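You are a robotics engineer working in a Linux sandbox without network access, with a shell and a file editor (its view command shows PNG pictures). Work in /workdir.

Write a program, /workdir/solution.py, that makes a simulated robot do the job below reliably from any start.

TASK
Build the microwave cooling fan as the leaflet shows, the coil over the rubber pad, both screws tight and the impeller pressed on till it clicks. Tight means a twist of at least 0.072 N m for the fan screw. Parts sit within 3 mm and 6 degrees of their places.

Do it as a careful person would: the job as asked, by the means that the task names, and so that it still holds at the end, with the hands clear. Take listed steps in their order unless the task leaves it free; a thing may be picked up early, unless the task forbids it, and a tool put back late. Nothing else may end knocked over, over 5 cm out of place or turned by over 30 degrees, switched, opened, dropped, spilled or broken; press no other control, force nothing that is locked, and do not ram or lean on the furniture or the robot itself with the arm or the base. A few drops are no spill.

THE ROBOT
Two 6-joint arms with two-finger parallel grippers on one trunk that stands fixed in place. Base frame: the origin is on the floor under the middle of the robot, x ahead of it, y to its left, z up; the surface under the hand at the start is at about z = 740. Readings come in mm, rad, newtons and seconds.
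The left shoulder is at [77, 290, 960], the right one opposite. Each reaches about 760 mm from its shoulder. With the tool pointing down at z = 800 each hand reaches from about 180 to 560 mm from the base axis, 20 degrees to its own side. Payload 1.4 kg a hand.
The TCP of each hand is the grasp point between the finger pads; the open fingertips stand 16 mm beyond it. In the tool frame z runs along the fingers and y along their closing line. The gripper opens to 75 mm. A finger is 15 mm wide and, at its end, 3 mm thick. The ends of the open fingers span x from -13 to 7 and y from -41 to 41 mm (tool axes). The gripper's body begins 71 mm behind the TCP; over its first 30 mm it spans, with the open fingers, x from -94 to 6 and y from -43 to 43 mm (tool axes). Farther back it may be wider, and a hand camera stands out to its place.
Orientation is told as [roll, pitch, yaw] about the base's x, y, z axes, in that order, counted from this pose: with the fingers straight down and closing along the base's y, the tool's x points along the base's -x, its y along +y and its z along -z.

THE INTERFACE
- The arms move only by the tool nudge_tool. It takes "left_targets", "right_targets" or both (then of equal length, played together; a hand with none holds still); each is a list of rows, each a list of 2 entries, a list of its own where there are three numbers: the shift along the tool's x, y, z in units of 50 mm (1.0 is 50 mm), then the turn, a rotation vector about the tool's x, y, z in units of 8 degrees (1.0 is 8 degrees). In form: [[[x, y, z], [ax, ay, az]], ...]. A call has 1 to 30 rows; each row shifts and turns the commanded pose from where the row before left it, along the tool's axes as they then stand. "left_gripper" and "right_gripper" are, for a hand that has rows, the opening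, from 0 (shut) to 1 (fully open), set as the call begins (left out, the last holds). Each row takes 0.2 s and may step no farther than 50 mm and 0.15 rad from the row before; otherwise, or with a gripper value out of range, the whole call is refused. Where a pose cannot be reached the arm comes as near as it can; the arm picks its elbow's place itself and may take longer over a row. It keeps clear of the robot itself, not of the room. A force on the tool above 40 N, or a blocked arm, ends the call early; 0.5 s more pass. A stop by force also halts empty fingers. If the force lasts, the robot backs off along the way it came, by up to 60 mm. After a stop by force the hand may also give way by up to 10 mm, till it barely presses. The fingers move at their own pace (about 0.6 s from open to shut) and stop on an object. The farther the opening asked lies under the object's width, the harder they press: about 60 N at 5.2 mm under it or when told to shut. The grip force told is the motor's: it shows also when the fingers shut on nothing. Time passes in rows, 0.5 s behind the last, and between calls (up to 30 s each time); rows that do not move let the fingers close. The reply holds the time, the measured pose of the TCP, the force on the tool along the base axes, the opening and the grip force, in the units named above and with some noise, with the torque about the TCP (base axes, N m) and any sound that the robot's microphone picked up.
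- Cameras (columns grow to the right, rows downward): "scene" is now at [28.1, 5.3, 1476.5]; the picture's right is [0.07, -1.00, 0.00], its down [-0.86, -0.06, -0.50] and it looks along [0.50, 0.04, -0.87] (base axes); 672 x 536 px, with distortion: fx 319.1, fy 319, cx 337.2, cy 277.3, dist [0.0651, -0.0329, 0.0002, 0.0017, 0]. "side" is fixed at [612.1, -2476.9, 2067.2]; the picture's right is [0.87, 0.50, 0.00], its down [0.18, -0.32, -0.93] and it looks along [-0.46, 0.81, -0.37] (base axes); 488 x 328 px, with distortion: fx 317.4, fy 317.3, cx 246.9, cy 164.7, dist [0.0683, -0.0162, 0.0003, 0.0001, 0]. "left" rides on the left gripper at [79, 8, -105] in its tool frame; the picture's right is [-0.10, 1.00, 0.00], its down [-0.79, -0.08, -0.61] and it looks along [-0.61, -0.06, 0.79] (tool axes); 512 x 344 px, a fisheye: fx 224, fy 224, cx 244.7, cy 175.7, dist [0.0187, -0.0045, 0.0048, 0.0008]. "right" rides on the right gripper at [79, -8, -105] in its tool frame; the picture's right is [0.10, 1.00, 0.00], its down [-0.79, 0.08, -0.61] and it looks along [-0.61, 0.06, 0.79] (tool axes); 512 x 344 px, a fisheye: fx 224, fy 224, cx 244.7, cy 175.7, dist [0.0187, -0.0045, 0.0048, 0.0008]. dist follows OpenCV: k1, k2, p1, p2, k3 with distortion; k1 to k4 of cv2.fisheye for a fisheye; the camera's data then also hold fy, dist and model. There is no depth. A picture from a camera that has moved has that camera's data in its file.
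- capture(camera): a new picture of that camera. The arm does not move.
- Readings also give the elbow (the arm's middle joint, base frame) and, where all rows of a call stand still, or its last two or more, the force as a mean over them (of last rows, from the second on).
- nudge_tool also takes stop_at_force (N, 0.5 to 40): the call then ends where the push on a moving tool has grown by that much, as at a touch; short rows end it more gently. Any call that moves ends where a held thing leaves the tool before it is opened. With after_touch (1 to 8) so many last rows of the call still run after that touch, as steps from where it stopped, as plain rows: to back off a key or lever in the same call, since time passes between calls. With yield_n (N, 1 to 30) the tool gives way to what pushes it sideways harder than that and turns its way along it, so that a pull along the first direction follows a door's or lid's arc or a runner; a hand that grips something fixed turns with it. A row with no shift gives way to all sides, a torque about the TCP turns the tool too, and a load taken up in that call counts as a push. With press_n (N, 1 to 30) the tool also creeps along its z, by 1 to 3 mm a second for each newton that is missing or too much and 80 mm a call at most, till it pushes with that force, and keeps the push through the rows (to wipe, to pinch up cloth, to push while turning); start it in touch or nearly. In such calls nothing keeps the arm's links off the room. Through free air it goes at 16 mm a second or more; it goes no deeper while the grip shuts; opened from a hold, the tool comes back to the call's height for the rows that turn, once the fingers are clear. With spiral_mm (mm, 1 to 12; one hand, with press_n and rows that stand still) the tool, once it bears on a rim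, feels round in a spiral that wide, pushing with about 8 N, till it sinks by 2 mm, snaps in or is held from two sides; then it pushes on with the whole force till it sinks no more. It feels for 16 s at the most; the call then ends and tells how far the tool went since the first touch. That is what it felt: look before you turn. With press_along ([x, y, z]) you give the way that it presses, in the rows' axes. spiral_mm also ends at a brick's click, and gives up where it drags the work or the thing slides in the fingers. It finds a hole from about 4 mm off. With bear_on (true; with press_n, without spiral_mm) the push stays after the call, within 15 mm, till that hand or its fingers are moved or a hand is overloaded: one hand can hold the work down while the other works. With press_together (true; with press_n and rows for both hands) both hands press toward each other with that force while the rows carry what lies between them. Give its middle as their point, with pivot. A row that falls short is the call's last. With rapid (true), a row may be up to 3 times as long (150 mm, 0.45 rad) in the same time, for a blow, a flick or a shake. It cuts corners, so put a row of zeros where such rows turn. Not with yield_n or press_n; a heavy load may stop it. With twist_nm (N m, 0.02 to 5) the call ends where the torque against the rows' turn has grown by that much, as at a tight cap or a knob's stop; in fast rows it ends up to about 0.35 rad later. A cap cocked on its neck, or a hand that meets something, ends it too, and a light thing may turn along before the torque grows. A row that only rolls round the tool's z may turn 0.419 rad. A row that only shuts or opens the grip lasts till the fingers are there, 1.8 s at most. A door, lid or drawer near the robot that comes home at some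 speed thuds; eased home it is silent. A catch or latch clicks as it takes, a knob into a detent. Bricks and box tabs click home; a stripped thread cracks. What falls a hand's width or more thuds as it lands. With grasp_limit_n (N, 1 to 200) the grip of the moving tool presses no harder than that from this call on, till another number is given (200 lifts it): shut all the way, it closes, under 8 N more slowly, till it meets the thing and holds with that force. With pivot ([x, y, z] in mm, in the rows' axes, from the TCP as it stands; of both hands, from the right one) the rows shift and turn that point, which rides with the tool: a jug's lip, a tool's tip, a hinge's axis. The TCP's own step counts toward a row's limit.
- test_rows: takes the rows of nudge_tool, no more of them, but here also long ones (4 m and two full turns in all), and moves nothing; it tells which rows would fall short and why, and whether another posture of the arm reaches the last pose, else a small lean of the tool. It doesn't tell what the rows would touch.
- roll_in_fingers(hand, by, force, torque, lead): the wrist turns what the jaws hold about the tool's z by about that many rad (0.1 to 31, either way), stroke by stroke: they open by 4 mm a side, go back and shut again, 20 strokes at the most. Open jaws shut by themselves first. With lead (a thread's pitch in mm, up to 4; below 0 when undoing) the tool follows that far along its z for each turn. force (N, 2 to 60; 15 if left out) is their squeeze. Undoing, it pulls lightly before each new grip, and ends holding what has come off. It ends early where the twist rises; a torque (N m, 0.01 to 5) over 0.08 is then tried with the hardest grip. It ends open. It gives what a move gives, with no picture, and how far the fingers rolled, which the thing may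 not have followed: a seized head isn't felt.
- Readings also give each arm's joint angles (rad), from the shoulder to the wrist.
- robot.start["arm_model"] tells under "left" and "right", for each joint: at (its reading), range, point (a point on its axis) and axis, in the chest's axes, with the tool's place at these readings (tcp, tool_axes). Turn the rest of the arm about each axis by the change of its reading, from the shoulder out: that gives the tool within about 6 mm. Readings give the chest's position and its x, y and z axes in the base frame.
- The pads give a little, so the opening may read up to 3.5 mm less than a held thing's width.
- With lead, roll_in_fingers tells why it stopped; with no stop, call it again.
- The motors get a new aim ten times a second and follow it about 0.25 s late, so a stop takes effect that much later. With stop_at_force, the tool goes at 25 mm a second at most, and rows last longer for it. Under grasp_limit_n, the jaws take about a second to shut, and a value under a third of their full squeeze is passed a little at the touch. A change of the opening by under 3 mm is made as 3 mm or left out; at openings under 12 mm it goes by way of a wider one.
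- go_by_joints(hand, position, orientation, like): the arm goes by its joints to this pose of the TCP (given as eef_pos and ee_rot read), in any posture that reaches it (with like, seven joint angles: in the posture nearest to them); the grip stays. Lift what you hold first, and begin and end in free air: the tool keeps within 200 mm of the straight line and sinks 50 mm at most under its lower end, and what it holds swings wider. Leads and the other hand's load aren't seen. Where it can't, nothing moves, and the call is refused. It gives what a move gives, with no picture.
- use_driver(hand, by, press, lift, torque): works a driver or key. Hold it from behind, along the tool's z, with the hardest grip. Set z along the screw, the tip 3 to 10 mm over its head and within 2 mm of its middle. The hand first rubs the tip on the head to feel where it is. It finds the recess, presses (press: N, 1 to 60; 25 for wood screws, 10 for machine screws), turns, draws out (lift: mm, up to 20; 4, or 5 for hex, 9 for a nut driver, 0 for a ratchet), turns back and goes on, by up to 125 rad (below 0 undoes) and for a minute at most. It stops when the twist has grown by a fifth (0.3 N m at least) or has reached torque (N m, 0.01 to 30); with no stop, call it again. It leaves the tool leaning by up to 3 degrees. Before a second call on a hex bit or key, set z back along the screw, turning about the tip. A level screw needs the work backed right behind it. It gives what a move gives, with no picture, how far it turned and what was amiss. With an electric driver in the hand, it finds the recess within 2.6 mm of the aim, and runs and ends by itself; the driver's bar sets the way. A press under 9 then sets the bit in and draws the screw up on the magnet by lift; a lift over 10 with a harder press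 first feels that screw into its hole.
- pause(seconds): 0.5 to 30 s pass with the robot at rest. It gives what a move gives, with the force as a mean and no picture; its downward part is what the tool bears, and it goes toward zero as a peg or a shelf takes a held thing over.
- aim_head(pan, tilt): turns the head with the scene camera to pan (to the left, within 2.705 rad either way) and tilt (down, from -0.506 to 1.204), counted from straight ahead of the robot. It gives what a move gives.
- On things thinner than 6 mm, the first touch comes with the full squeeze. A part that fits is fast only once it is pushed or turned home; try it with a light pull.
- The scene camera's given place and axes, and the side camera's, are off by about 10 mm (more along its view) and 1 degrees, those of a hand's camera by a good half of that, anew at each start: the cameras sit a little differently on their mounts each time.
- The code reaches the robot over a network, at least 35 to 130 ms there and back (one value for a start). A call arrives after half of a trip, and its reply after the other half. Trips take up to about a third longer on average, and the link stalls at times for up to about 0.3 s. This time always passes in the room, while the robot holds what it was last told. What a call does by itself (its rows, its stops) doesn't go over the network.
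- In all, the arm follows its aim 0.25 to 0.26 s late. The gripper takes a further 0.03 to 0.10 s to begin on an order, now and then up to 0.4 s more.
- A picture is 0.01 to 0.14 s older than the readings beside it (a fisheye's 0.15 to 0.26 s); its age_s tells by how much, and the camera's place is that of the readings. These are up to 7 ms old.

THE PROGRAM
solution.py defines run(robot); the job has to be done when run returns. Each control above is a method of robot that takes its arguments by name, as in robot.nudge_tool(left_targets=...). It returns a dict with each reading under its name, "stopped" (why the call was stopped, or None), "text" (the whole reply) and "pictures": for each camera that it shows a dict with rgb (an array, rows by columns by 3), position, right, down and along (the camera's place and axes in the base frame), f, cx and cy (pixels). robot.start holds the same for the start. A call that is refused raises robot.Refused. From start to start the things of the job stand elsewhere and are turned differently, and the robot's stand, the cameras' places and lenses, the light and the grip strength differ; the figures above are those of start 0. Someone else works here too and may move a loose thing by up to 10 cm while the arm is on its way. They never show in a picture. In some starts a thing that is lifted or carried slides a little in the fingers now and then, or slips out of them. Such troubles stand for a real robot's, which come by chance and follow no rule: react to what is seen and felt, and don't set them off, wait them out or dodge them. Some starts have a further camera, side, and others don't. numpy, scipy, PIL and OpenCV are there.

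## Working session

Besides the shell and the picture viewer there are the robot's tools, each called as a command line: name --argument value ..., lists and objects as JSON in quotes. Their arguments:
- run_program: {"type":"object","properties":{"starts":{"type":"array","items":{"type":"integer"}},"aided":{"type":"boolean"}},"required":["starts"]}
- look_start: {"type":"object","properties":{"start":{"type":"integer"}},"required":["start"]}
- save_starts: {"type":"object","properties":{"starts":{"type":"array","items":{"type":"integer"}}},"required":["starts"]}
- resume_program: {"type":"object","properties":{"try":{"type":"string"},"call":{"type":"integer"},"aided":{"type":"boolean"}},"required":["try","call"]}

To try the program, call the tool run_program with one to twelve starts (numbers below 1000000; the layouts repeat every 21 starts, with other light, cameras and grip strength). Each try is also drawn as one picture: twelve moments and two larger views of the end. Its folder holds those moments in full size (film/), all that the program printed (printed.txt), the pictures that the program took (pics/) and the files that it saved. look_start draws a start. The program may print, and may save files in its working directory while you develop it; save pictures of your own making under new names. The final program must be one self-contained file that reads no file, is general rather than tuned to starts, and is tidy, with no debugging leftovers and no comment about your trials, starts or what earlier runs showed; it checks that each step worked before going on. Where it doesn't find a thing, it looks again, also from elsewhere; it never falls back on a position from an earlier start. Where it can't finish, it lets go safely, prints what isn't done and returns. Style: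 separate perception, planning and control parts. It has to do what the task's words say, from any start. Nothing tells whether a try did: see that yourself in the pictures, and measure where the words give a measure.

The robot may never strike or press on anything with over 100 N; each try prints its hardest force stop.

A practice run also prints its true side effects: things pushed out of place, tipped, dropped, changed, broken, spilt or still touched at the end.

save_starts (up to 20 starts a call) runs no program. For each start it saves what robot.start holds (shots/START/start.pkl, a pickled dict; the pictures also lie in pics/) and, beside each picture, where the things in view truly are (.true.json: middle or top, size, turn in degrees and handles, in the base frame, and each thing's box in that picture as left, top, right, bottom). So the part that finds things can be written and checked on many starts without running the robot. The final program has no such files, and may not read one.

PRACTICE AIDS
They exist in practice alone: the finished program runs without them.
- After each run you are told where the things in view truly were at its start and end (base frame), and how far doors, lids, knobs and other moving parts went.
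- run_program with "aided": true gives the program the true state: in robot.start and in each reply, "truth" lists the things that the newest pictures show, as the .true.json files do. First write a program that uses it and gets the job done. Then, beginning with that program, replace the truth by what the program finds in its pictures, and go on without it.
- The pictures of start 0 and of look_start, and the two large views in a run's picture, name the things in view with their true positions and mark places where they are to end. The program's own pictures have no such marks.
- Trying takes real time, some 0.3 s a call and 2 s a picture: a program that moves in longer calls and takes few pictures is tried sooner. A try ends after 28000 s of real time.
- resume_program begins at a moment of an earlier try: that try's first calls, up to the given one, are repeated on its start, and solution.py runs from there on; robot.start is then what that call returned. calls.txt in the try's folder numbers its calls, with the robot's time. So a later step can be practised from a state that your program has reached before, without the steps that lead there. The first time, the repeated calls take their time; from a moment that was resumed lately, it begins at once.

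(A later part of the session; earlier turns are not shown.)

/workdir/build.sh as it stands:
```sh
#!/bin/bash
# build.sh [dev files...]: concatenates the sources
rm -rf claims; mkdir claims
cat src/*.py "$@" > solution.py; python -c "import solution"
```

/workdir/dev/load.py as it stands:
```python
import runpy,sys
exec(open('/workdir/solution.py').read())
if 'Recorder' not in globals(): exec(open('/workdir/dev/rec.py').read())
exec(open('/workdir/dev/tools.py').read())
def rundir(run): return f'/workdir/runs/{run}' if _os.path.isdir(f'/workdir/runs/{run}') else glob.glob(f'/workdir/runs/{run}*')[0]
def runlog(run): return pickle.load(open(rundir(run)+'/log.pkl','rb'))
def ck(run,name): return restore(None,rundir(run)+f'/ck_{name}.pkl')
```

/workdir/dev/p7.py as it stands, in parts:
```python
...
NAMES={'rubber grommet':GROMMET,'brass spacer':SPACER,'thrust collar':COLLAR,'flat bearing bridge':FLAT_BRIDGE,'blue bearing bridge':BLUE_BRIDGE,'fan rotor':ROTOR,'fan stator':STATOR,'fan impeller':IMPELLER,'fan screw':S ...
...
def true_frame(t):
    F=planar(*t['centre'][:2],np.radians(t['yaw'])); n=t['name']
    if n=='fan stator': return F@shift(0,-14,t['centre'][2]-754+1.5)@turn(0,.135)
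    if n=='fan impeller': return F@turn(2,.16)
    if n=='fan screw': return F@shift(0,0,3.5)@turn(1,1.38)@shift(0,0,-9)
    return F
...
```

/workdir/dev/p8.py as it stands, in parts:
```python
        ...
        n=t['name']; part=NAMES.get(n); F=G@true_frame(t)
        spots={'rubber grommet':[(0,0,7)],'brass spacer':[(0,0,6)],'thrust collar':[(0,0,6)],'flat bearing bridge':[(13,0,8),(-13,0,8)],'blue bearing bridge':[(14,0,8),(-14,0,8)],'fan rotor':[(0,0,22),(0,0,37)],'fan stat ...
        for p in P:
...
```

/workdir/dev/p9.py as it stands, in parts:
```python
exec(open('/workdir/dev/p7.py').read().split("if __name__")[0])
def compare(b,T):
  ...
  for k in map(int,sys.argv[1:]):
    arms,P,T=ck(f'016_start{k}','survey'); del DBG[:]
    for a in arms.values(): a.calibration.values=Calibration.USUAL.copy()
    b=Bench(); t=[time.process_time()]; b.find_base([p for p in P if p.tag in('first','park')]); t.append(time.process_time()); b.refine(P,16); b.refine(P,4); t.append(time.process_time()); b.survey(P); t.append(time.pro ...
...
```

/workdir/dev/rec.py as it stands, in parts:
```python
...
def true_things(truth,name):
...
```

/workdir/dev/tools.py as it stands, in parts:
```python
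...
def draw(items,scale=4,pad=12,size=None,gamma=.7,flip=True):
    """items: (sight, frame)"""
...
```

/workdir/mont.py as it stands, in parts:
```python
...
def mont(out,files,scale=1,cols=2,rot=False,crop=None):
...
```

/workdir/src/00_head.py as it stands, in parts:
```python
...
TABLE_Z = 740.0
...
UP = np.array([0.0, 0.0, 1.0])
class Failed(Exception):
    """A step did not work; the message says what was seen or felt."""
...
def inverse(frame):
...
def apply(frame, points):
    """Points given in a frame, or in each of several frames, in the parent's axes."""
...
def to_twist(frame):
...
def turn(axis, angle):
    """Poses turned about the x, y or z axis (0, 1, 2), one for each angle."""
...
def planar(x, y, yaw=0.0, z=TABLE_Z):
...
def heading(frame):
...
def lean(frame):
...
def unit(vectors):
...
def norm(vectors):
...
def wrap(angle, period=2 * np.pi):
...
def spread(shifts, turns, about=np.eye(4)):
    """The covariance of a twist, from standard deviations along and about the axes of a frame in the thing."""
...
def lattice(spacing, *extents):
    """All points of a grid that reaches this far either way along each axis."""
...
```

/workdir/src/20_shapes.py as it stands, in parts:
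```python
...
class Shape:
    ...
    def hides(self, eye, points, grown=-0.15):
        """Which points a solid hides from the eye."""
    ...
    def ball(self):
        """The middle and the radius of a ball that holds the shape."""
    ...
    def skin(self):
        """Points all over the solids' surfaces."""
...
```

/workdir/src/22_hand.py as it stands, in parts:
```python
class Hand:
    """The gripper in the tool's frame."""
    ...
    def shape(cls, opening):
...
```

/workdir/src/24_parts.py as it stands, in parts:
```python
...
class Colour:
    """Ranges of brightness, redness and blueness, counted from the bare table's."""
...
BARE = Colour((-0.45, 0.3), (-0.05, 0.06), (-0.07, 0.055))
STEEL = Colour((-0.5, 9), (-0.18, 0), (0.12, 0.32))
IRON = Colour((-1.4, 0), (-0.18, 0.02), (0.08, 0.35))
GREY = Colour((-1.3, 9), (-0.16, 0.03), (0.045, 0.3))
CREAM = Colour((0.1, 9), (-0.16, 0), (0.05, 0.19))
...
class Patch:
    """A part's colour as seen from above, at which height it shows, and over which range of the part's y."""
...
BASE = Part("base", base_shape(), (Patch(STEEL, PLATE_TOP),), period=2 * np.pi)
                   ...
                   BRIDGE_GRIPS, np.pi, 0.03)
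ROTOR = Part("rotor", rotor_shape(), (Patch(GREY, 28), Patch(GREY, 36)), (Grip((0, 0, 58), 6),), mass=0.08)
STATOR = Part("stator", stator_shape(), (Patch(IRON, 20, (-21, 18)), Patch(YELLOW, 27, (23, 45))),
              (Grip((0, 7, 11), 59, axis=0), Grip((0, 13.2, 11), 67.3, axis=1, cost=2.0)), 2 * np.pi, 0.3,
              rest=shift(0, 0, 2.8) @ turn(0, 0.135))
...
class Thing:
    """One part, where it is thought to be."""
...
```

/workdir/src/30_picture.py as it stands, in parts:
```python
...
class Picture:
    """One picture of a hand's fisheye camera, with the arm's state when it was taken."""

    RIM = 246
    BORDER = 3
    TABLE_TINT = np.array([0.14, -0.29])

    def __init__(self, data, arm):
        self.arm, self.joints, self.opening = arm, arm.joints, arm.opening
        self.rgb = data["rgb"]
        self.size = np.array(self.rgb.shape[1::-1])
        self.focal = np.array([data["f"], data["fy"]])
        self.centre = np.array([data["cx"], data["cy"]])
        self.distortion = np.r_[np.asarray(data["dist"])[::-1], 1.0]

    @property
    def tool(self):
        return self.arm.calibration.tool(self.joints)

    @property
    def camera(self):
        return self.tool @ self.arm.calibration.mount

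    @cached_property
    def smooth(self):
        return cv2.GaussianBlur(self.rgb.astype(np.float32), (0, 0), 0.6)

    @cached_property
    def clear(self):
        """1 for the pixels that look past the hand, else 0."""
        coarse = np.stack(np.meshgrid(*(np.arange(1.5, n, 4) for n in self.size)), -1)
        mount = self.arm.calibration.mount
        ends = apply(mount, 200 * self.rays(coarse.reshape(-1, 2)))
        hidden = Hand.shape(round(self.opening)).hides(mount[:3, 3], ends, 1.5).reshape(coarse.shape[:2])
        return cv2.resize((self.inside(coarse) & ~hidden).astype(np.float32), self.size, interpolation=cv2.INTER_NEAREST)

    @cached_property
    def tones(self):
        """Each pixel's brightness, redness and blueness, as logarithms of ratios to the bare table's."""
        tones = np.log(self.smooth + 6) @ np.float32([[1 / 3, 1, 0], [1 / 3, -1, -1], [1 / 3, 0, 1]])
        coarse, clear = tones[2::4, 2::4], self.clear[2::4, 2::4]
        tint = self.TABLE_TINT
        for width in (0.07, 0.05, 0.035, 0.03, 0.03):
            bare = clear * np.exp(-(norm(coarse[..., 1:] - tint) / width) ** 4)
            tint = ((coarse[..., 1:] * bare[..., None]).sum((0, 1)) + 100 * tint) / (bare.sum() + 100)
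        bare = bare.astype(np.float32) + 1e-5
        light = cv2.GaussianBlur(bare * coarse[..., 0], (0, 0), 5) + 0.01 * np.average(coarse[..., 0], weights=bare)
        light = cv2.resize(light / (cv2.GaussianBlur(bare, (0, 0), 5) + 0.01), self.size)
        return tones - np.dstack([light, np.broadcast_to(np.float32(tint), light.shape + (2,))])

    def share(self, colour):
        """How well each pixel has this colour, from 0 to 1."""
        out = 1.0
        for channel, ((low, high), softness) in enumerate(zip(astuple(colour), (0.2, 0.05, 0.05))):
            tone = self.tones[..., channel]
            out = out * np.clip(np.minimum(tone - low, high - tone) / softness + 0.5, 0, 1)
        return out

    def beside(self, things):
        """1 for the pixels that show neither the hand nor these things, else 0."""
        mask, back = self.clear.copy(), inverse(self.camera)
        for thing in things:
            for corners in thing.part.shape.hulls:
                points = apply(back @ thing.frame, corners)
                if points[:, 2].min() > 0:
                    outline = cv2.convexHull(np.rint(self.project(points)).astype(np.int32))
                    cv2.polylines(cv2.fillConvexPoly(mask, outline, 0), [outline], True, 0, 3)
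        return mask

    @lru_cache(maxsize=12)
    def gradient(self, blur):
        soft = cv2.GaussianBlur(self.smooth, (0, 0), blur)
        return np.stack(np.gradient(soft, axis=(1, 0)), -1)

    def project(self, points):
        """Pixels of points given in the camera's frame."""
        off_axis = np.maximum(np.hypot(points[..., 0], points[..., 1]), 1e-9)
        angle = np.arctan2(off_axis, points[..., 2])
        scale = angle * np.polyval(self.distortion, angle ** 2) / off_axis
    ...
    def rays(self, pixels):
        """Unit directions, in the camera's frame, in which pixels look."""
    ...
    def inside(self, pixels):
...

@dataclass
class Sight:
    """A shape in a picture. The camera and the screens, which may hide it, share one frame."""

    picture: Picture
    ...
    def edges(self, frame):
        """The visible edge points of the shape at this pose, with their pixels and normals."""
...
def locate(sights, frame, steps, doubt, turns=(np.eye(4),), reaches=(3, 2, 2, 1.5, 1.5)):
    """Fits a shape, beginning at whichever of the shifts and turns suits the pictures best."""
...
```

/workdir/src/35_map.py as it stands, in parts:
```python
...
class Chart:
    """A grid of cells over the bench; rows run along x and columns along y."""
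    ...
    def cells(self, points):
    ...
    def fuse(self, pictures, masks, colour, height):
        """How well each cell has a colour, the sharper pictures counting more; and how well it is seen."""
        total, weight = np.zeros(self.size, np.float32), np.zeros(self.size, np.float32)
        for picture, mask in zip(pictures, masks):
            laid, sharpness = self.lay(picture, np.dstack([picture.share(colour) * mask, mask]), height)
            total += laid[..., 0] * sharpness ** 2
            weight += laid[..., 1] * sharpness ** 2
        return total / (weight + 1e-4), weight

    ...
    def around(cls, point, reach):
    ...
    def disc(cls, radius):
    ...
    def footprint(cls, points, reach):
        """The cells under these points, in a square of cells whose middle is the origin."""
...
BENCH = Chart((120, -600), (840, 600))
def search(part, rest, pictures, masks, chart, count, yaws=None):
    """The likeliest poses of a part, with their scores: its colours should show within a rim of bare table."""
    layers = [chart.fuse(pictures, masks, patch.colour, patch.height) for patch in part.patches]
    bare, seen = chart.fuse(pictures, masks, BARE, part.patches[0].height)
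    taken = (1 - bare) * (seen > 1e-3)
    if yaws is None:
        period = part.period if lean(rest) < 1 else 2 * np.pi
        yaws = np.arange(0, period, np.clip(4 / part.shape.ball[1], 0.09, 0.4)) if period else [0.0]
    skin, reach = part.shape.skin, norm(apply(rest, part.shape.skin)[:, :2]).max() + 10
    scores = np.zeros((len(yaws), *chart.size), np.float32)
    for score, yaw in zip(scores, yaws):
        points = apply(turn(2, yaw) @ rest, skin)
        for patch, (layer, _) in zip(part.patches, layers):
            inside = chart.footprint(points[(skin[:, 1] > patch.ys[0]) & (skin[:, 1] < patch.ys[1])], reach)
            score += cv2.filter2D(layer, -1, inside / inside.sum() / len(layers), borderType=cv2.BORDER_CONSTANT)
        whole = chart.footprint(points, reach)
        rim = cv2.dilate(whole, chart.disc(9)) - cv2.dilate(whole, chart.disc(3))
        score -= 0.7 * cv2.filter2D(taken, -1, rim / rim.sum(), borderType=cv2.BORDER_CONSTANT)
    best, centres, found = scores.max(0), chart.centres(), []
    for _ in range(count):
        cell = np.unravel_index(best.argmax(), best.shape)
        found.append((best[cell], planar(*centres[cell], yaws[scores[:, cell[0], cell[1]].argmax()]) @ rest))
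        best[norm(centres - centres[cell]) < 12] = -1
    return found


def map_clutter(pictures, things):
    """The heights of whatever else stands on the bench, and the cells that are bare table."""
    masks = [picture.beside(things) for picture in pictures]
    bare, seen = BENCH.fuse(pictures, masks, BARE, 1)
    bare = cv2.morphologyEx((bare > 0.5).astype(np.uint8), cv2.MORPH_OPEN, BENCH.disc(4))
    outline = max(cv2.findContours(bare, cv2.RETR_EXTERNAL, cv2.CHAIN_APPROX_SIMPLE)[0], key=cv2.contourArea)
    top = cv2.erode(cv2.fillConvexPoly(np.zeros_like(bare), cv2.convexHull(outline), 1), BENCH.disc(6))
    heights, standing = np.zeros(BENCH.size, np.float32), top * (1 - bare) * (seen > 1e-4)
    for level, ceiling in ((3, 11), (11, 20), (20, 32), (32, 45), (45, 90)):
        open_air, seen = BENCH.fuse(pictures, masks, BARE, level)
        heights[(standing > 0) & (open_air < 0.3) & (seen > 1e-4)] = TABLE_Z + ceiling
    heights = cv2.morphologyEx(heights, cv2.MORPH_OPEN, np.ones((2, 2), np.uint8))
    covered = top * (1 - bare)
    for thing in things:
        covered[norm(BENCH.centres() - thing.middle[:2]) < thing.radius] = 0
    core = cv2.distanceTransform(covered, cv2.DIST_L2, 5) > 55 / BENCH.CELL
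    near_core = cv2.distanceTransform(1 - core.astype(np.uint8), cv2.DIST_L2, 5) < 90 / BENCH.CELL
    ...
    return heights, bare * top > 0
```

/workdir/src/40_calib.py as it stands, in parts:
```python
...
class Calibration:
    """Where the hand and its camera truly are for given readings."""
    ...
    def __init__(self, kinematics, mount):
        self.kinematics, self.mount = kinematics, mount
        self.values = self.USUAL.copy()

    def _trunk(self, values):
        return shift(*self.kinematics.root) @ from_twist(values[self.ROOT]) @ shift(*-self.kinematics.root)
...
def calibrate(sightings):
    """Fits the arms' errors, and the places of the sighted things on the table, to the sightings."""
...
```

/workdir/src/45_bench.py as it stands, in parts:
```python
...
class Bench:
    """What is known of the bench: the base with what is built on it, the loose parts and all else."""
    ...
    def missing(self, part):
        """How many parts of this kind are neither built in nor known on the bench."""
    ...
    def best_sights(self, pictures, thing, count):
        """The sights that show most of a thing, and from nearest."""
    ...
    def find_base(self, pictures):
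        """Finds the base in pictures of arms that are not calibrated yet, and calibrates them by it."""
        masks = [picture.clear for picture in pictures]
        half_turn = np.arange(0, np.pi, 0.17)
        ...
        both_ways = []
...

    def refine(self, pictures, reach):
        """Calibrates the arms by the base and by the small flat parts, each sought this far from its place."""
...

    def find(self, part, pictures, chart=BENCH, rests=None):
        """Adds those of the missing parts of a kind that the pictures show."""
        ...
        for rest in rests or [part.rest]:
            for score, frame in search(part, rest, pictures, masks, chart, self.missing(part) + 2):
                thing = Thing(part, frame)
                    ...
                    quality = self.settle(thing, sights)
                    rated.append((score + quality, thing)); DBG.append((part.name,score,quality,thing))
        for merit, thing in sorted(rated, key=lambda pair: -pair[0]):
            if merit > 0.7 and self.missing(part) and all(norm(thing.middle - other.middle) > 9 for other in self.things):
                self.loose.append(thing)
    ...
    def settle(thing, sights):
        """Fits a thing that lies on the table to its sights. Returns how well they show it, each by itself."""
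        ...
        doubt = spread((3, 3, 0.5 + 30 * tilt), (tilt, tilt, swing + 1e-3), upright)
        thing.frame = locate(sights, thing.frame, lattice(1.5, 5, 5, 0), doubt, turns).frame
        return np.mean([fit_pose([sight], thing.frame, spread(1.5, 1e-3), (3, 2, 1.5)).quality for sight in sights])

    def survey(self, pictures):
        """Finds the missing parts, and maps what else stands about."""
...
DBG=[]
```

View /workdir/v/a.png

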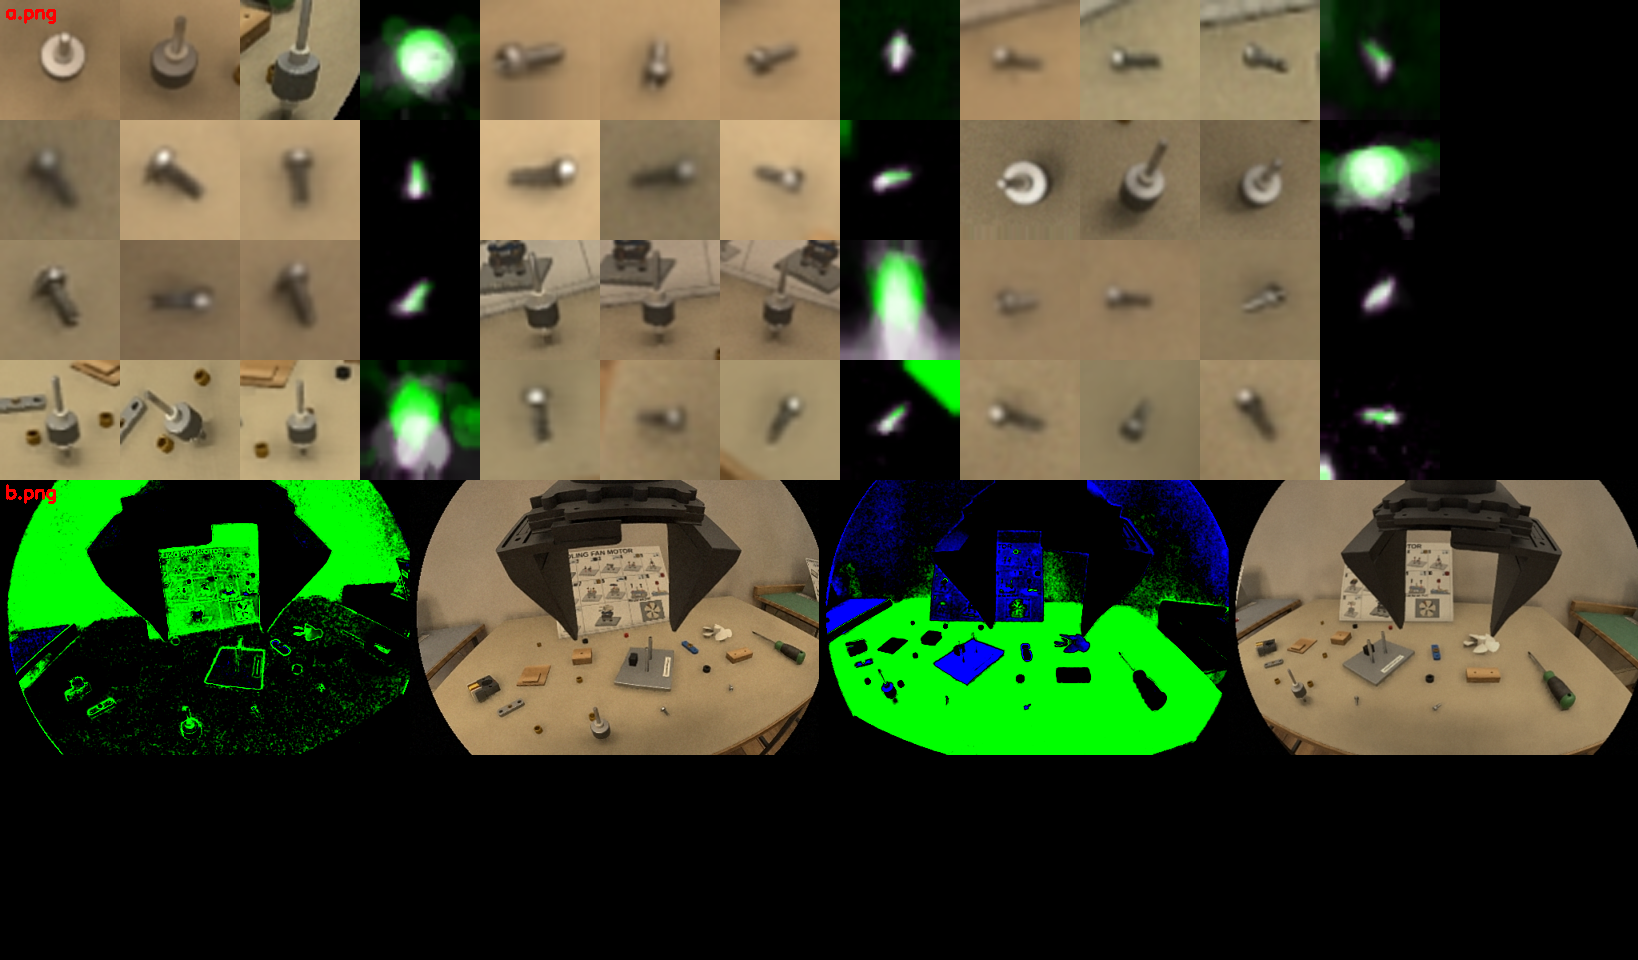

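```bash
cd /workdir; python - <<'E'
s=open('src/30_picture.py').read()
i=s.index('    @cached_property\n    def clear'); j=s.index('    def beside')
s=s[:i]+'''    @property
    def coarse_rays(self):
        """The pixels of every fourth row and column, and their rays."""
        pixels = np.stack(np.meshgrid(*(np.arange(1.5, n, 4) for n in self.size)), -1)
        return pixels, self.rays(pixels)

    @cached_property
    def clear(self):
        """1 for the pixels that look past the hand, else 0."""
        (pixels, rays), mount = self.coarse_rays, self.arm.calibration.mount
        hidden = Hand.shape(round(self.opening)).hides(mount[:3, 3], apply(mount, 200 * rays.reshape(-1, 3)), 1.5)
        clear = self.inside(pixels) & ~hidden.reshape(pixels.shape[:2])
        return cv2.resize(clear.astype(np.uint8), self.size, interpolation=cv2.INTER_NEAREST)

    @property
    def logarithms(self):
        """The logarithms of each pixel's brightness, red to green and blue to green."""
        return np.log(self.smooth + 6) @ np.float32([[1 / 3, 1, 0], [1 / 3, -1, -1], [1 / 3, 0, 1]])

    @property
    def on_bench(self):
        """Which of the coarse pixels look at the table's plane within the arms' reach."""
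        camera = self.camera
        ways = self.coarse_rays[1] @ camera[:3, :3].T
        spots = camera[:3, 3] + ways * (TABLE_Z - camera[2, 3]) / np.minimum(ways[..., 2:], -1e-3)
        return (np.abs(spots[..., :2] - (480, 0)) < (260, 450)).all(-1) & (self.clear[2::4, 2::4] > 0)

    @cached_property
    def tones(self):
        """Brightness, redness and blueness against the bare table nearby, as three planes of bytes."""
        logarithms, on_bench, tint = self.logarithms, self.on_bench, self.arm.calibration.table_tint
        coarse = logarithms[2::4, 2::4]
        for _ in range(3):
            bare = (on_bench * np.exp(-(norm(coarse[..., 1:] - tint) / 0.035) ** 4)).astype(np.float32) + 1e-6
            tint = ((coarse[..., 1:] * bare[..., None]).sum((0, 1)) + 200 * tint) / (bare.sum() + 200)
        light = cv2.GaussianBlur(bare * coarse[..., 0], (0, 0), 5) + 0.01 * np.average(coarse[..., 0], weights=bare)
        light = cv2.resize(light / (cv2.GaussianBlur(bare, (0, 0), 5) + 0.01), self.size)
        return [np.clip(128.5 + (logarithms[..., channel] - table) / step, 0, 255).astype(np.uint8)
                for channel, (table, step) in enumerate(zip((light, *tint), self.TONE_STEPS))]

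    def share(self, colour):
        """How well each pixel has this colour, from 0 to 255."""
        shares = []
        for plane, (low, high), step in zip(self.tones, astuple(colour), self.TONE_STEPS):
            levels = np.arange(256) - 128
            table = np.clip(np.minimum(levels - low / step, high / step - levels) / 10 + 0.5, 0, 1)
            shares.append(cv2.LUT(plane, (255 * table).astype(np.uint8)))
        return np.minimum.reduce(shares)

'''+s[j:]
s=s.replace("    TABLE_TINT = np.array([0.14, -0.29])\n","    TONE_STEPS = (0.02, 0.005, 0.005)\n")
s=s.replace('''    @cached_property
    def smooth(self):''','''    @property
    @lru_cache(maxsize=10)
    def smooth(self):''').replace("@lru_cache(maxsize=12)\n    def gradient","@lru_cache(maxsize=6)\n    def gradient")
open('src/30_picture.py','w').write(s)
s=open('src/40_calib.py').read()
s=s.replace('''        self.values = self.USUAL.copy()
''','''        self.values = self.USUAL.copy()
        self.table_tint = None
''',1)
s=s.replace('''

@dataclass
class Sighting''','''
    def find_tint(self, pictures):
        """Takes the commonest tint on the bench for the table's, as this camera shows it."""
        tints = np.vstack([p.logarithms[2::4, 2::4, 1:][p.on_bench] for p in pictures])
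        counts, *edges = np.histogram2d(*tints.T, bins=np.arange(-0.7, 0.7, 0.01))
        peak = np.unravel_index(cv2.GaussianBlur(counts, (0, 0), 1.2).argmax(), counts.shape)
        self.table_tint = edges[0][list(peak)] + 0.005


@dataclass
class Sighting''')
open('src/40_calib.py','w').write(s)
s=open('src/35_map.py').read()
s=s.replace("np.dstack([picture.share(colour) * mask, mask]), height)\n            total += laid[..., 0] * sharpness ** 2\n            weight += laid[..., 1] * sharpness ** 2",
"cv2.merge([picture.share(colour) * mask, 255 * mask]), height)\n            sharpness *= sharpness / 255\n            total += laid[..., 0] * sharpness\n            weight += laid[..., 1] * sharpness")
s=s.replace("    taken = (1 - bare) * (seen > 1e-3)\n","    free = np.where(seen > 1e-3, bare, 0.6).astype(np.float32)\n")
s=s.replace("        score -= 0.7 * cv2.filter2D(taken, -1, rim / rim.sum(), borderType=cv2.BORDER_CONSTANT)","        score *= cv2.filter2D(free, -1, rim / rim.sum(), borderType=cv2.BORDER_CONSTANT) ** 2")
open('src/35_map.py','w').write(s)
s=open('dev/p9.py').read()
s=s.replace("a.calibration.values=Calibration.USUAL.copy()","a.calibration.values=Calibration.USUAL.copy(); a.calibration.find_tint([p for p in P if p.arm is a and p.tag in('first','park')])")
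open('dev/p9.py','w').write(s)
E
./build.sh; rm -f v/a.png; python dev/p9.py 0 1 2 3 4 5 6 7 8 9 10
```

```text
0 [ 1.8  1.1 11.5  1.7] ['rotor off 4 0.00', 'impeller off 10 -0.03', 'screw off 3 2.79', 'screw off 3 2.80']
1 [ 1.6  1.  10.6  1.6] ['screw off 0 2.80', 'impeller off 5 -0.01']Traceback (most recent call last):
  File "/workdir/dev/p9.py", line 22, in <module>
    b=Bench(); t=[time.process_time()]; b.find_base([p for p in P if p.tag in('first','park')]); t.append(time.process_time()); b.refine(P,16); b.refine(P,4); t.append(time.process_time()); b.survey(P); t.append(time.process_time()); b.refine(P,2); t.append(time.process_time())
                                        ~~~~~~~~~~~^^^^^^^^^^^^^^^^^^^^^^^^^^^^^^^^^^^^^^^^^^^^
  File "<string>", line 1091, in find_base
Failed: the fan's base is not to be seen
```

```bash
cd /workdir; cat > dev/p10.py <<'E'
exec(open('/workdir/dev/p9.py').read().split("if __name__=='__main__':\n  ims")[0])
for k in range(11):
    arms,P,T=ck(f'016_start{k}','survey'); F=[p for p in P if p.tag in('first','park')]
    for a in arms.values(): a.calibration.values=Calibration.USUAL.copy(); a.calibration.find_tint([p for p in F if p.arm is a])
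    s,G=search(BASE,np.eye(4),F,[p.clear for p in F],BENCH,1,np.arange(0,3.14,.17))[0]; Bt=true_things(T,'fan base')[0]
    print(k,[a.calibration.table_tint for a in arms.values()],'%.2f'%s,G[:2,3]-Bt[:2,3],'%.2f'%wrap(heading(G)-heading(Bt),np.pi))
    if k==2: mont('v/a.png',[np.hstack([p.rgb[...,::-1],np.dstack([p.share(STEEL),p.share(BARE),0*p.clear])]) for p in(F[5],F[10])],.8,2,True)
import cProfile,pstats
b=Bench(); b.find_base(F); b.refine(P,16); cProfile.run('b.survey(P)','/tmp/prof'); pstats.Stats('/tmp/prof').sort_stats('tottime').print_stats(8)
E
python dev/p10.py | cut -c1-170 | grep -v '^$'
```

```text
0 [array([ 0.1 , -0.27]), array([ 0.2 , -0.33])] 0.36 [-40. -10.] -0.01
1 [array([ 0.14, -0.27]), array([ 0.16, -0.28])] 0.48 [-23.  -4.] -0.02
2 [array([ 0.09, -0.21]), array([ 0.13, -0.22])] 0.21 [ 5. -9.] -1.39
3 [array([ 0.14, -0.28]), array([ 0.17, -0.28])] 0.52 [-16.  -6.] 0.03
4 [array([ 0.11, -0.26]), array([ 0.13, -0.25])] 0.38 [-2. 15.] 0.08
5 [array([ 0.12, -0.29]), array([ 0.15, -0.29])] 0.41 [-27. -19.] -1.48
6 [array([ 0.19, -0.35]), array([ 0.16, -0.32])] 0.38 [-22.  29.] -1.53
7 [array([ 0.16, -0.27]), array([ 0.18, -0.29])] 0.37 [-1. 15.] 0.04
8 [array([ 0.15, -0.27]), array([ 0.14, -0.27])] 0.41 [-33.  19.] 0.00
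9 [array([ 0.11, -0.21]), array([ 0.11, -0.21])] 0.40 [-12. -22.] 0.06
10 [array([ 0.1 , -0.26]), array([ 0.18, -0.28])] 0.41 [-15.   3.] 0.01
Fri Dec 25 12:30:34 2026    /tmp/prof
         5004753 function calls (4994454 primitive calls) in 13.239 seconds
   Ordered by: internal time
   List reduced from 275 to 8 due to restriction <8>
   ncalls  tottime  percall  cumtime  percall filename:lineno(function)
      379    4.167    0.011    4.167    0.011 {filter2D}
    67856    1.054    0.000    1.054    0.000 {method 'reduce' of 'numpy.ufunc' objects}
     1550    0.947    0.001    0.947    0.001 {remap}
     3597    0.512    0.000    1.005    0.000 <string>:304(hides)
     8709    0.429    0.000    0.581    0.000 <string>:696(project)
    90828    0.401    0.000    0.905    0.000 <string>:75(turn)
    15102    0.380    0.000    1.783    0.000 <string>:161(frames)
```

```bash
cd /workdir; python - <<'E'
s=open('src/30_picture.py').read()
s=s.replace('''        return self.arm.calibration.tool(self.joints)
''','''        if self._values is not self.arm.calibration.values:
            self._values, self._tool = self.arm.calibration.values, self.arm.calibration.tool(self.joints)
        return self._tool
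''').replace('''        self.rgb = data["rgb"]
''','''        self._values = self._tool = None
        self.rgb = data["rgb"]
''')
open('src/30_picture.py','w').write(s)
s=open('src/45_bench.py').read()
i=s.index('        masks = [picture.clear for'); j=s.index('    def refine')
s=s[:i]+'''        half_turn = np.arange(0, np.pi, 0.1)
        rough = search(BASE, BASE.rest, pictures, [p.clear for p in pictures], BENCH, 1, half_turn[::3])[0][1]
        self.base, near, fits = Thing(BASE, rough), Chart.around(rough[:3, 3], 145), []
        for sight in self.best_sights(pictures, self.base, 9):
            frame = search(BASE, BASE.rest, [sight.picture], [sight.picture.clear], near, 1, half_turn)[0][1]
            way = unit(frame[:3, 3] - sight.camera[:3, 3])
            steps = np.vstack([lattice(2.5, 8, 8, 0) + depth * way for depth in (-20, 0, 20)])
            fit = max((locate([sight], frame @ turn(2, flip), steps, spread(10, 0.06), turn(2, [-0.05, 0, 0.05]),
                              (6, 5, 4, 3, 2, 2, 1.5, 1.5)) for flip in (0, np.pi)), key=lambda fit: fit.quality)
            if fit.quality > 0.6:
                fits.append((sight, fit))
        if not fits:
            raise Failed("the fan's base is not to be seen")
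        best = max(fits, key=lambda pair: pair[1].quality * np.sqrt(pair[1].count))[1].frame
        self.base.frame = planar(*best[:2, 3], heading(best))
        calibrate([Sighting(sight.picture, self.base, inverse(sight.camera) @ fit.frame, fit.covariance)
                   for sight, fit in fits if abs(wrap(heading(fit.frame) - heading(best))) < 0.5])

'''+s[j:]
open('src/45_bench.py','w').write(s)
s=open('dev/p9.py').read()
s=s.replace("del DBG[:]","del DBG[:]\n    for p in P: p._values=None")
open('dev/p9.py','w').write(s)
s=open('dev/p7.py').read().replace("turn(1,1.38)","turn(1,-1.38)"); open('dev/p7.py','w').write(s)
E
./build.sh; rm -f v/a.png; python dev/p9.py 0 1 2 3 4 5 6 7 8 9 10
```

```text
0 [2.4 0.9 9.2 1.2] ['impeller off 10 -0.03']
1 [2.3 0.9 8.5 1.2] ['screw off 2 2.78', 'impeller off 5 -0.01']
2 [2.  1.1 9.1 1.2] ['blue bridge off 1 0.30', 'impeller off 6 -0.03', 'screw off 6 2.76']
3 [2.3 0.9 8.5 1.1] ['screw off 0 2.79', 'MISSED rotor [613.  56.]', 'MISSED stator [461. 296.]', 'screw off 5 0.15']
4 [2.1 0.7 7.7 1. ] ['MISSED stator [619. 206.]']
5 [2.3 0.5 7.  0.8] ['MISSED screw [310.  79.]', 'screw off 2 1.00', 'FALSE screw [ 315. -355.]']
6 [1.5 0.7 8.  1. ] ['screw off 3 1.08', 'impeller off 7 -0.02', 'screw off 7 1.05']
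7 [2.1 0.8 8.9 1.2] ['impeller off 6 -0.02', 'screw off 2 0.96']
8 [2.  0.9 8.9 1.2] ['screw off 4 0.04', 'spacer off 6 0.00', 'impeller off 6 -0.03']
9 [2.3 0.9 8.7 1.3] ['impeller off 5 -0.03']
10 [2.  1.  8.6 1.1] ['screw off 2 1.09', 'MISSED stator [573. 290.]']
('blue bridge', False) 22 score [0.19 0.28 0.35] quality [0.26 0.46 0.54]
('blue bridge', True) 11 score [0.19 0.46 0.5 ] quality [0.53 0.77 0.83]
('collar', False) 3 score [0.12 0.12 0.15] quality [0.26 0.56 0.62]
('collar', True) 11 score [0.2  0.53 0.61] quality [0.57 0.63 0.82]
('flat bridge', False) 22 score [0.14 0.36 0.43] quality [0.24 0.45 0.73]
('flat bridge', True) 11 score [0.22 0.56 0.66] quality [0.6  0.7  0.74]
('grommet', False) 22 score [0.11 0.15 0.21] quality [0.18 0.39 0.64]
('grommet', True) 22 score [0.25 0.56 0.68] quality [0.53 0.64 0.81]
('impeller', False) 22 score [0.28 0.35 0.39] quality [0.24 0.35 0.43]
('impeller', True) 11 score [0.38 0.56 0.72] quality [0.58 0.65 0.76]
('rotor', False) 23 score [0.25 0.28 0.37] quality [0.1  0.26 0.49]
('rotor', True) 10 score [0.26 0.4  0.58] quality [0.44 0.55 0.61]
('screw', False) 22 score [0.25 0.3  0.45] quality [0.16 0.4  0.56]
('screw', True) 22 score [0.34 0.49 0.63] quality [0.43 0.6  0.74]
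('spacer', False) 22 score [0.1  0.14 0.24] quality [0.31 0.46 0.67]
('spacer', True) 44 score [0.33 0.61 0.71] quality [0.47 0.61 0.81]
('stator', False) 25 score [0.16 0.22 0.27] quality [0.17 0.31 0.49]
('stator', True) 8 score [0.19 0.32 0.4 ] quality [0.53 0.59 0.71]
```

```bash
cd /workdir; cat > dev/p10.py <<'E'
exec(open('/workdir/dev/p9.py').read().split("if __name__=='__main__':\n  ims")[0])
ims=[]
for k,name in((3,'fan stator'),(4,'fan stator'),(10,'fan stator'),(0,'fan stator'),(3,'fan rotor')):
    arms,P,T=ck(f'016_start{k}','survey'); F=[p for p in P if p.tag in('first','park')]; del DBG[:]
    for p in P: p._values=None
    for a in arms.values(): a.calibration.values=Calibration.USUAL.copy(); a.calibration.find_tint([p for p in F if p.arm is a])
    b=Bench(); b.find_base(F); b.refine(P,16); b.refine(P,4); part=NAMES[name]; G=b.base.frame@inverse(true_things(T,'fan base')[0]); t=[t for t in T if t['name']==name][0]; X=Thing(part,G@true_frame(t))
    b.find(part,P); print(k,t['centre'],t['tilt'],[('%.2f %.2f'%(s,q),(x.middle-X.middle).round(0),'%.2f'%wrap(heading(x.frame)-heading(X.frame))) for n,s,q,x in DBG]); b.loose=[]
    S=b.best_sights(P,X,4); F0=X.frame; print('   from truth %.2f'%b.settle(X,S),to_twist(inverse(F0)@X.frame),X.frame[2,3]-740,'%.3f'%lean(X.frame))
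    ims+=[draw([(s,X.frame)],size=250,pad=6) for s in S[:2]]; ch=Chart.around(X.middle,60); M=[p.clear for p in P]
    ims.append(cv2.resize((np.dstack([ch.fuse(P,M,part.patches[0].colour,part.patches[0].height)[0],ch.fuse(P,M,BARE,20)[0]*.4,ch.fuse(P,M,part.patches[1].colour,part.patches[1].height)[0]])*255).astype(np.uint8),(250,250))[::-1,::-1])
mont('v/a.png',ims,1,6)
E
python dev/p10.py
```

```text
3 [469.0, 292.0, 758.0] 5 [('0.20 0.20', array([ -95., -717.,   -3.]), '3.13'), ('0.20 0.22', array([ -95., -721.,   -3.]), '2.16'), ('0.16 0.17', array([-100., -728.,   -3.]), '2.02')]
   from truth 0.62 [ 0.26 -0.78  2.84 -0.14 -0.05  0.03] 8.207691764632955 0.050
4 [608.0, 232.0, 754.0] 8 [('0.22 0.30', array([ 4., 13.,  0.]), '-1.07'), ('0.22 0.45', array([-0.,  3.,  2.]), '0.06'), ('0.18 0.40', array([16.,  7., -1.]), '0.02')]
   from truth 0.61 [-4.41 -0.62  0.74  0.04 -0.   -0.  ] 2.1498735777239517 0.176
10 [585.0, 282.0, 758.0] 11 [('0.20 0.23', array([-164., -693.,   -3.]), '0.19'), ('0.20 0.24', array([-162., -686.,   -2.]), '-0.98'), ('0.17 0.42', array([ 3.,  2., -3.]), '0.02')]
   from truth 0.50 [-0.7   0.42 -0.5   0.05 -0.02 -0.01] 5.0640574497889475 0.181
0 [508.0, 253.0, 754.0] 8 [('0.29 0.61', array([ 2., -1.,  1.]), '0.02'), ('0.24 0.32', array([-2.,  4.,  3.]), '0.61'), ('0.22 0.34', array([-6.,  6.,  2.]), '1.00')]
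   from truth 0.65 [-2.01 -0.97  0.48  0.05  0.03 -0.02] 1.8407444409401705 0.184
3 [618.0, 49.0, 781.0] 0 [('0.34 0.26', array([-259.,  292.,   -0.]), '-0.31'), ('0.32 0.28', array([-235.,  288.,    0.]), '-0.31'), ('0.31 0.27', array([-251.,  291.,    0.]), '-0.31')]
   from truth 0.48 [ 2.6   0.61  0.05 -0.    0.   -0.  ] 0.054944284833140955 0.000
```

View /workdir/v/a.png

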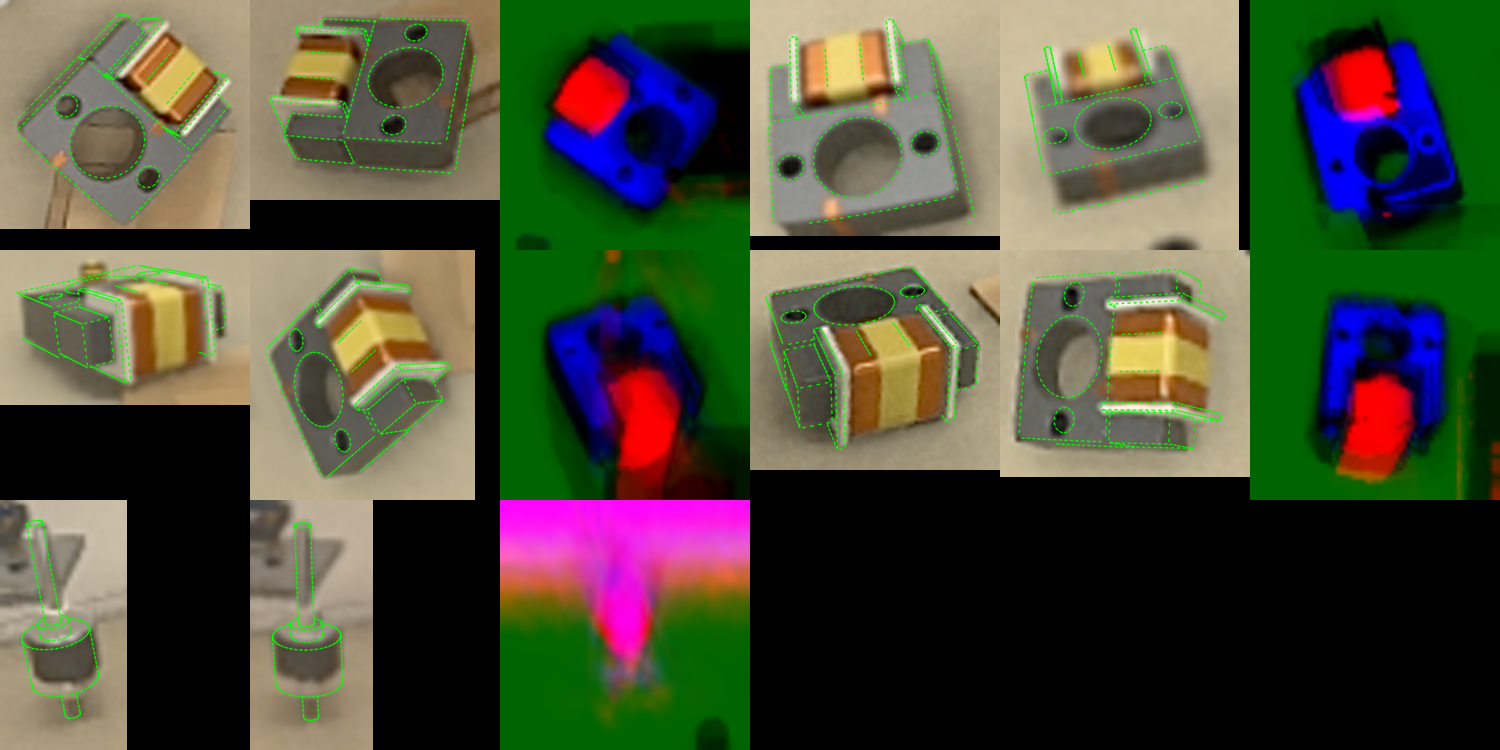

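```bash
cd /workdir; python - <<'E'
s=open('src/35_map.py').read()
i=s.index('    scores = np.zeros((len(yaws)'); j=s.index('def map_clutter')
s=s[:i]+'''    scores = np.ones((len(yaws), *chart.size), np.float32)
    for score, yaw in zip(scores, yaws):
        points = apply(turn(2, yaw) @ rest, skin)
        for patch, (layer, _) in zip(part.patches, layers):
            inside = chart.footprint(points[(skin[:, 1] > patch.ys[0]) & (skin[:, 1] < patch.ys[1])], reach)
            score *= mean_under(layer, inside) ** (1 / len(layers))
        whole = chart.footprint(points, reach)
        score *= mean_under(free, cv2.dilate(whole, chart.disc(9)) - cv2.dilate(whole, chart.disc(3))) ** min(2, 35 / reach)
    best, centres, found = scores.max(0), chart.centres(), []
    for _ in range(count):
        cell = np.unravel_index(best.argmax(), best.shape)
        found.append((best[cell], planar(*centres[cell], yaws[scores[:, cell[0], cell[1]].argmax()]) @ rest))
        best[norm(centres - centres[cell]) < max(13, 0.7 * part.shape.ball[1])] = -1
    return found


def mean_under(layer, cells):
    return np.maximum(cv2.filter2D(layer, -1, cells / cells.sum(), borderType=cv2.BORDER_CONSTANT), 0)


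'''+s[j:]
s=s.replace("np.clip(4 / part.shape.ball[1], 0.09, 0.4)","np.clip(6 / part.shape.ball[1], 0.12, 0.4)")
open('src/35_map.py','w').write(s)
s=open('src/45_bench.py').read()
s=s.replace("self.missing(part) + 2)","self.missing(part) + 5)").replace("rated.append((score + quality, thing))","rated.append((0.5 * score + quality, thing))").replace("merit > 0.7","merit > 0.58")
s=s.replace('''        thing.frame = locate(sights, thing.frame, lattice(1.5, 5, 5, 0), doubt, turns).frame
''','''        steps = lattice(2, 8, 8, 4) + 2 * UP if thing.part is STATOR else lattice(1.5, 5, 5, 0)
        thing.frame = locate(sights, thing.frame, steps, doubt, turns, (4, 3, 3, 2, 2, 1.5)).frame
''')
open('src/45_bench.py','w').write(s)
s=open('src/24_parts.py').read()
s=s.replace("(Patch(GREY, 28), Patch(GREY, 36))","(Patch(GREY, 24), Patch(GREY, 32))").replace("GREY = Colour((-1.3, 9), (-0.16, 0.03), (0.045, 0.3))","GREY = Colour((-1.6, 9), (-0.16, 0.04), (0.04, 0.3))")
open('src/24_parts.py','w').write(s)
E
./build.sh; rm -f v/a.png; python dev/p9.py 0 1 2 3 4 5 6 7 8 9 10 | sed "s/'impeller off [0-9]* -0.0.',\? \?//"
```

```text
0 [2.  0.7 9.7 1.1] ['rotor off 4 0.00', ]
1 [2.2 0.8 8.2 1.1] ['screw off 1 2.75', ]
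2 [1.8 0.8 8.7 1. ] ['spacer off 4 0.00', 'stator off 5 -0.02', 'blue bridge off 1 0.28', 'screw off 8 2.66']
3 [2.  0.8 8.1 1. ] ['screw off 0 2.80', 'screw off 5 0.15']
4 [2.  0.6 7.6 0.9] []
5 [2.  0.4 6.7 0.7] ['rotor off 7 0.00', 'MISSED screw [310.  79.]', 'screw off 2 1.00', 'FALSE screw [ 315. -356.]']
6 [1.5 0.5 7.7 0.8] ['screw off 2 1.10', 'screw off 6 1.06']
7 [1.7 0.7 8.3 1. ] ['screw off 2 0.97']
8 [1.6 0.7 8.4 1. ] ['screw off 5 0.04', 'spacer off 6 0.00', ]
9 [2.  0.8 8.2 1. ] ['MISSED screw [583.  68.]', 'FALSE screw [511.  40.]']
10 [1.8 0.7 8.3 0.9] ['screw off 2 1.10']
('blue bridge', False) 55 score [0.15 0.24 0.35] quality [0.17 0.27 0.44]
('blue bridge', True) 11 score [0.35 0.55 0.6 ] quality [0.49 0.76 0.83]
('collar', True) 11 score [0.2  0.53 0.61] quality [0.56 0.63 0.82]
('flat bridge', False) 55 score [0.16 0.24 0.45] quality [0.16 0.28 0.46]
('flat bridge', True) 11 score [0.29 0.59 0.67] quality [0.6  0.7  0.74]
('grommet', False) 31 score [0.1  0.12 0.18] quality [0.21 0.37 0.77]
('grommet', True) 22 score [0.27 0.57 0.68] quality [0.53 0.64 0.81]
('impeller', False) 55 score [0.26 0.31 0.38] quality [0.11 0.22 0.34]
('impeller', True) 11 score [0.53 0.66 0.77] quality [0.58 0.65 0.75]
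('rotor', False) 51 score [0.26 0.3  0.44] quality [0.08 0.25 0.33]
('rotor', True) 11 score [0.32 0.44 0.58] quality [0.44 0.53 0.61]
('screw', False) 54 score [0.23 0.32 0.53] quality [0.   0.42 0.58]
('screw', True) 22 score [0.27 0.54 0.67] quality [0.48 0.61 0.77]
('spacer', False) 22 score [0.1  0.11 0.16] quality [0.28 0.47 0.67]
('spacer', True) 44 score [0.33 0.61 0.71] quality [0.47 0.6  0.76]
('stator', False) 55 score [0.13 0.2  0.34] quality [0.18 0.28 0.38]
('stator', True) 11 score [0.33 0.43 0.5 ] quality [0.53 0.6  0.67]
```

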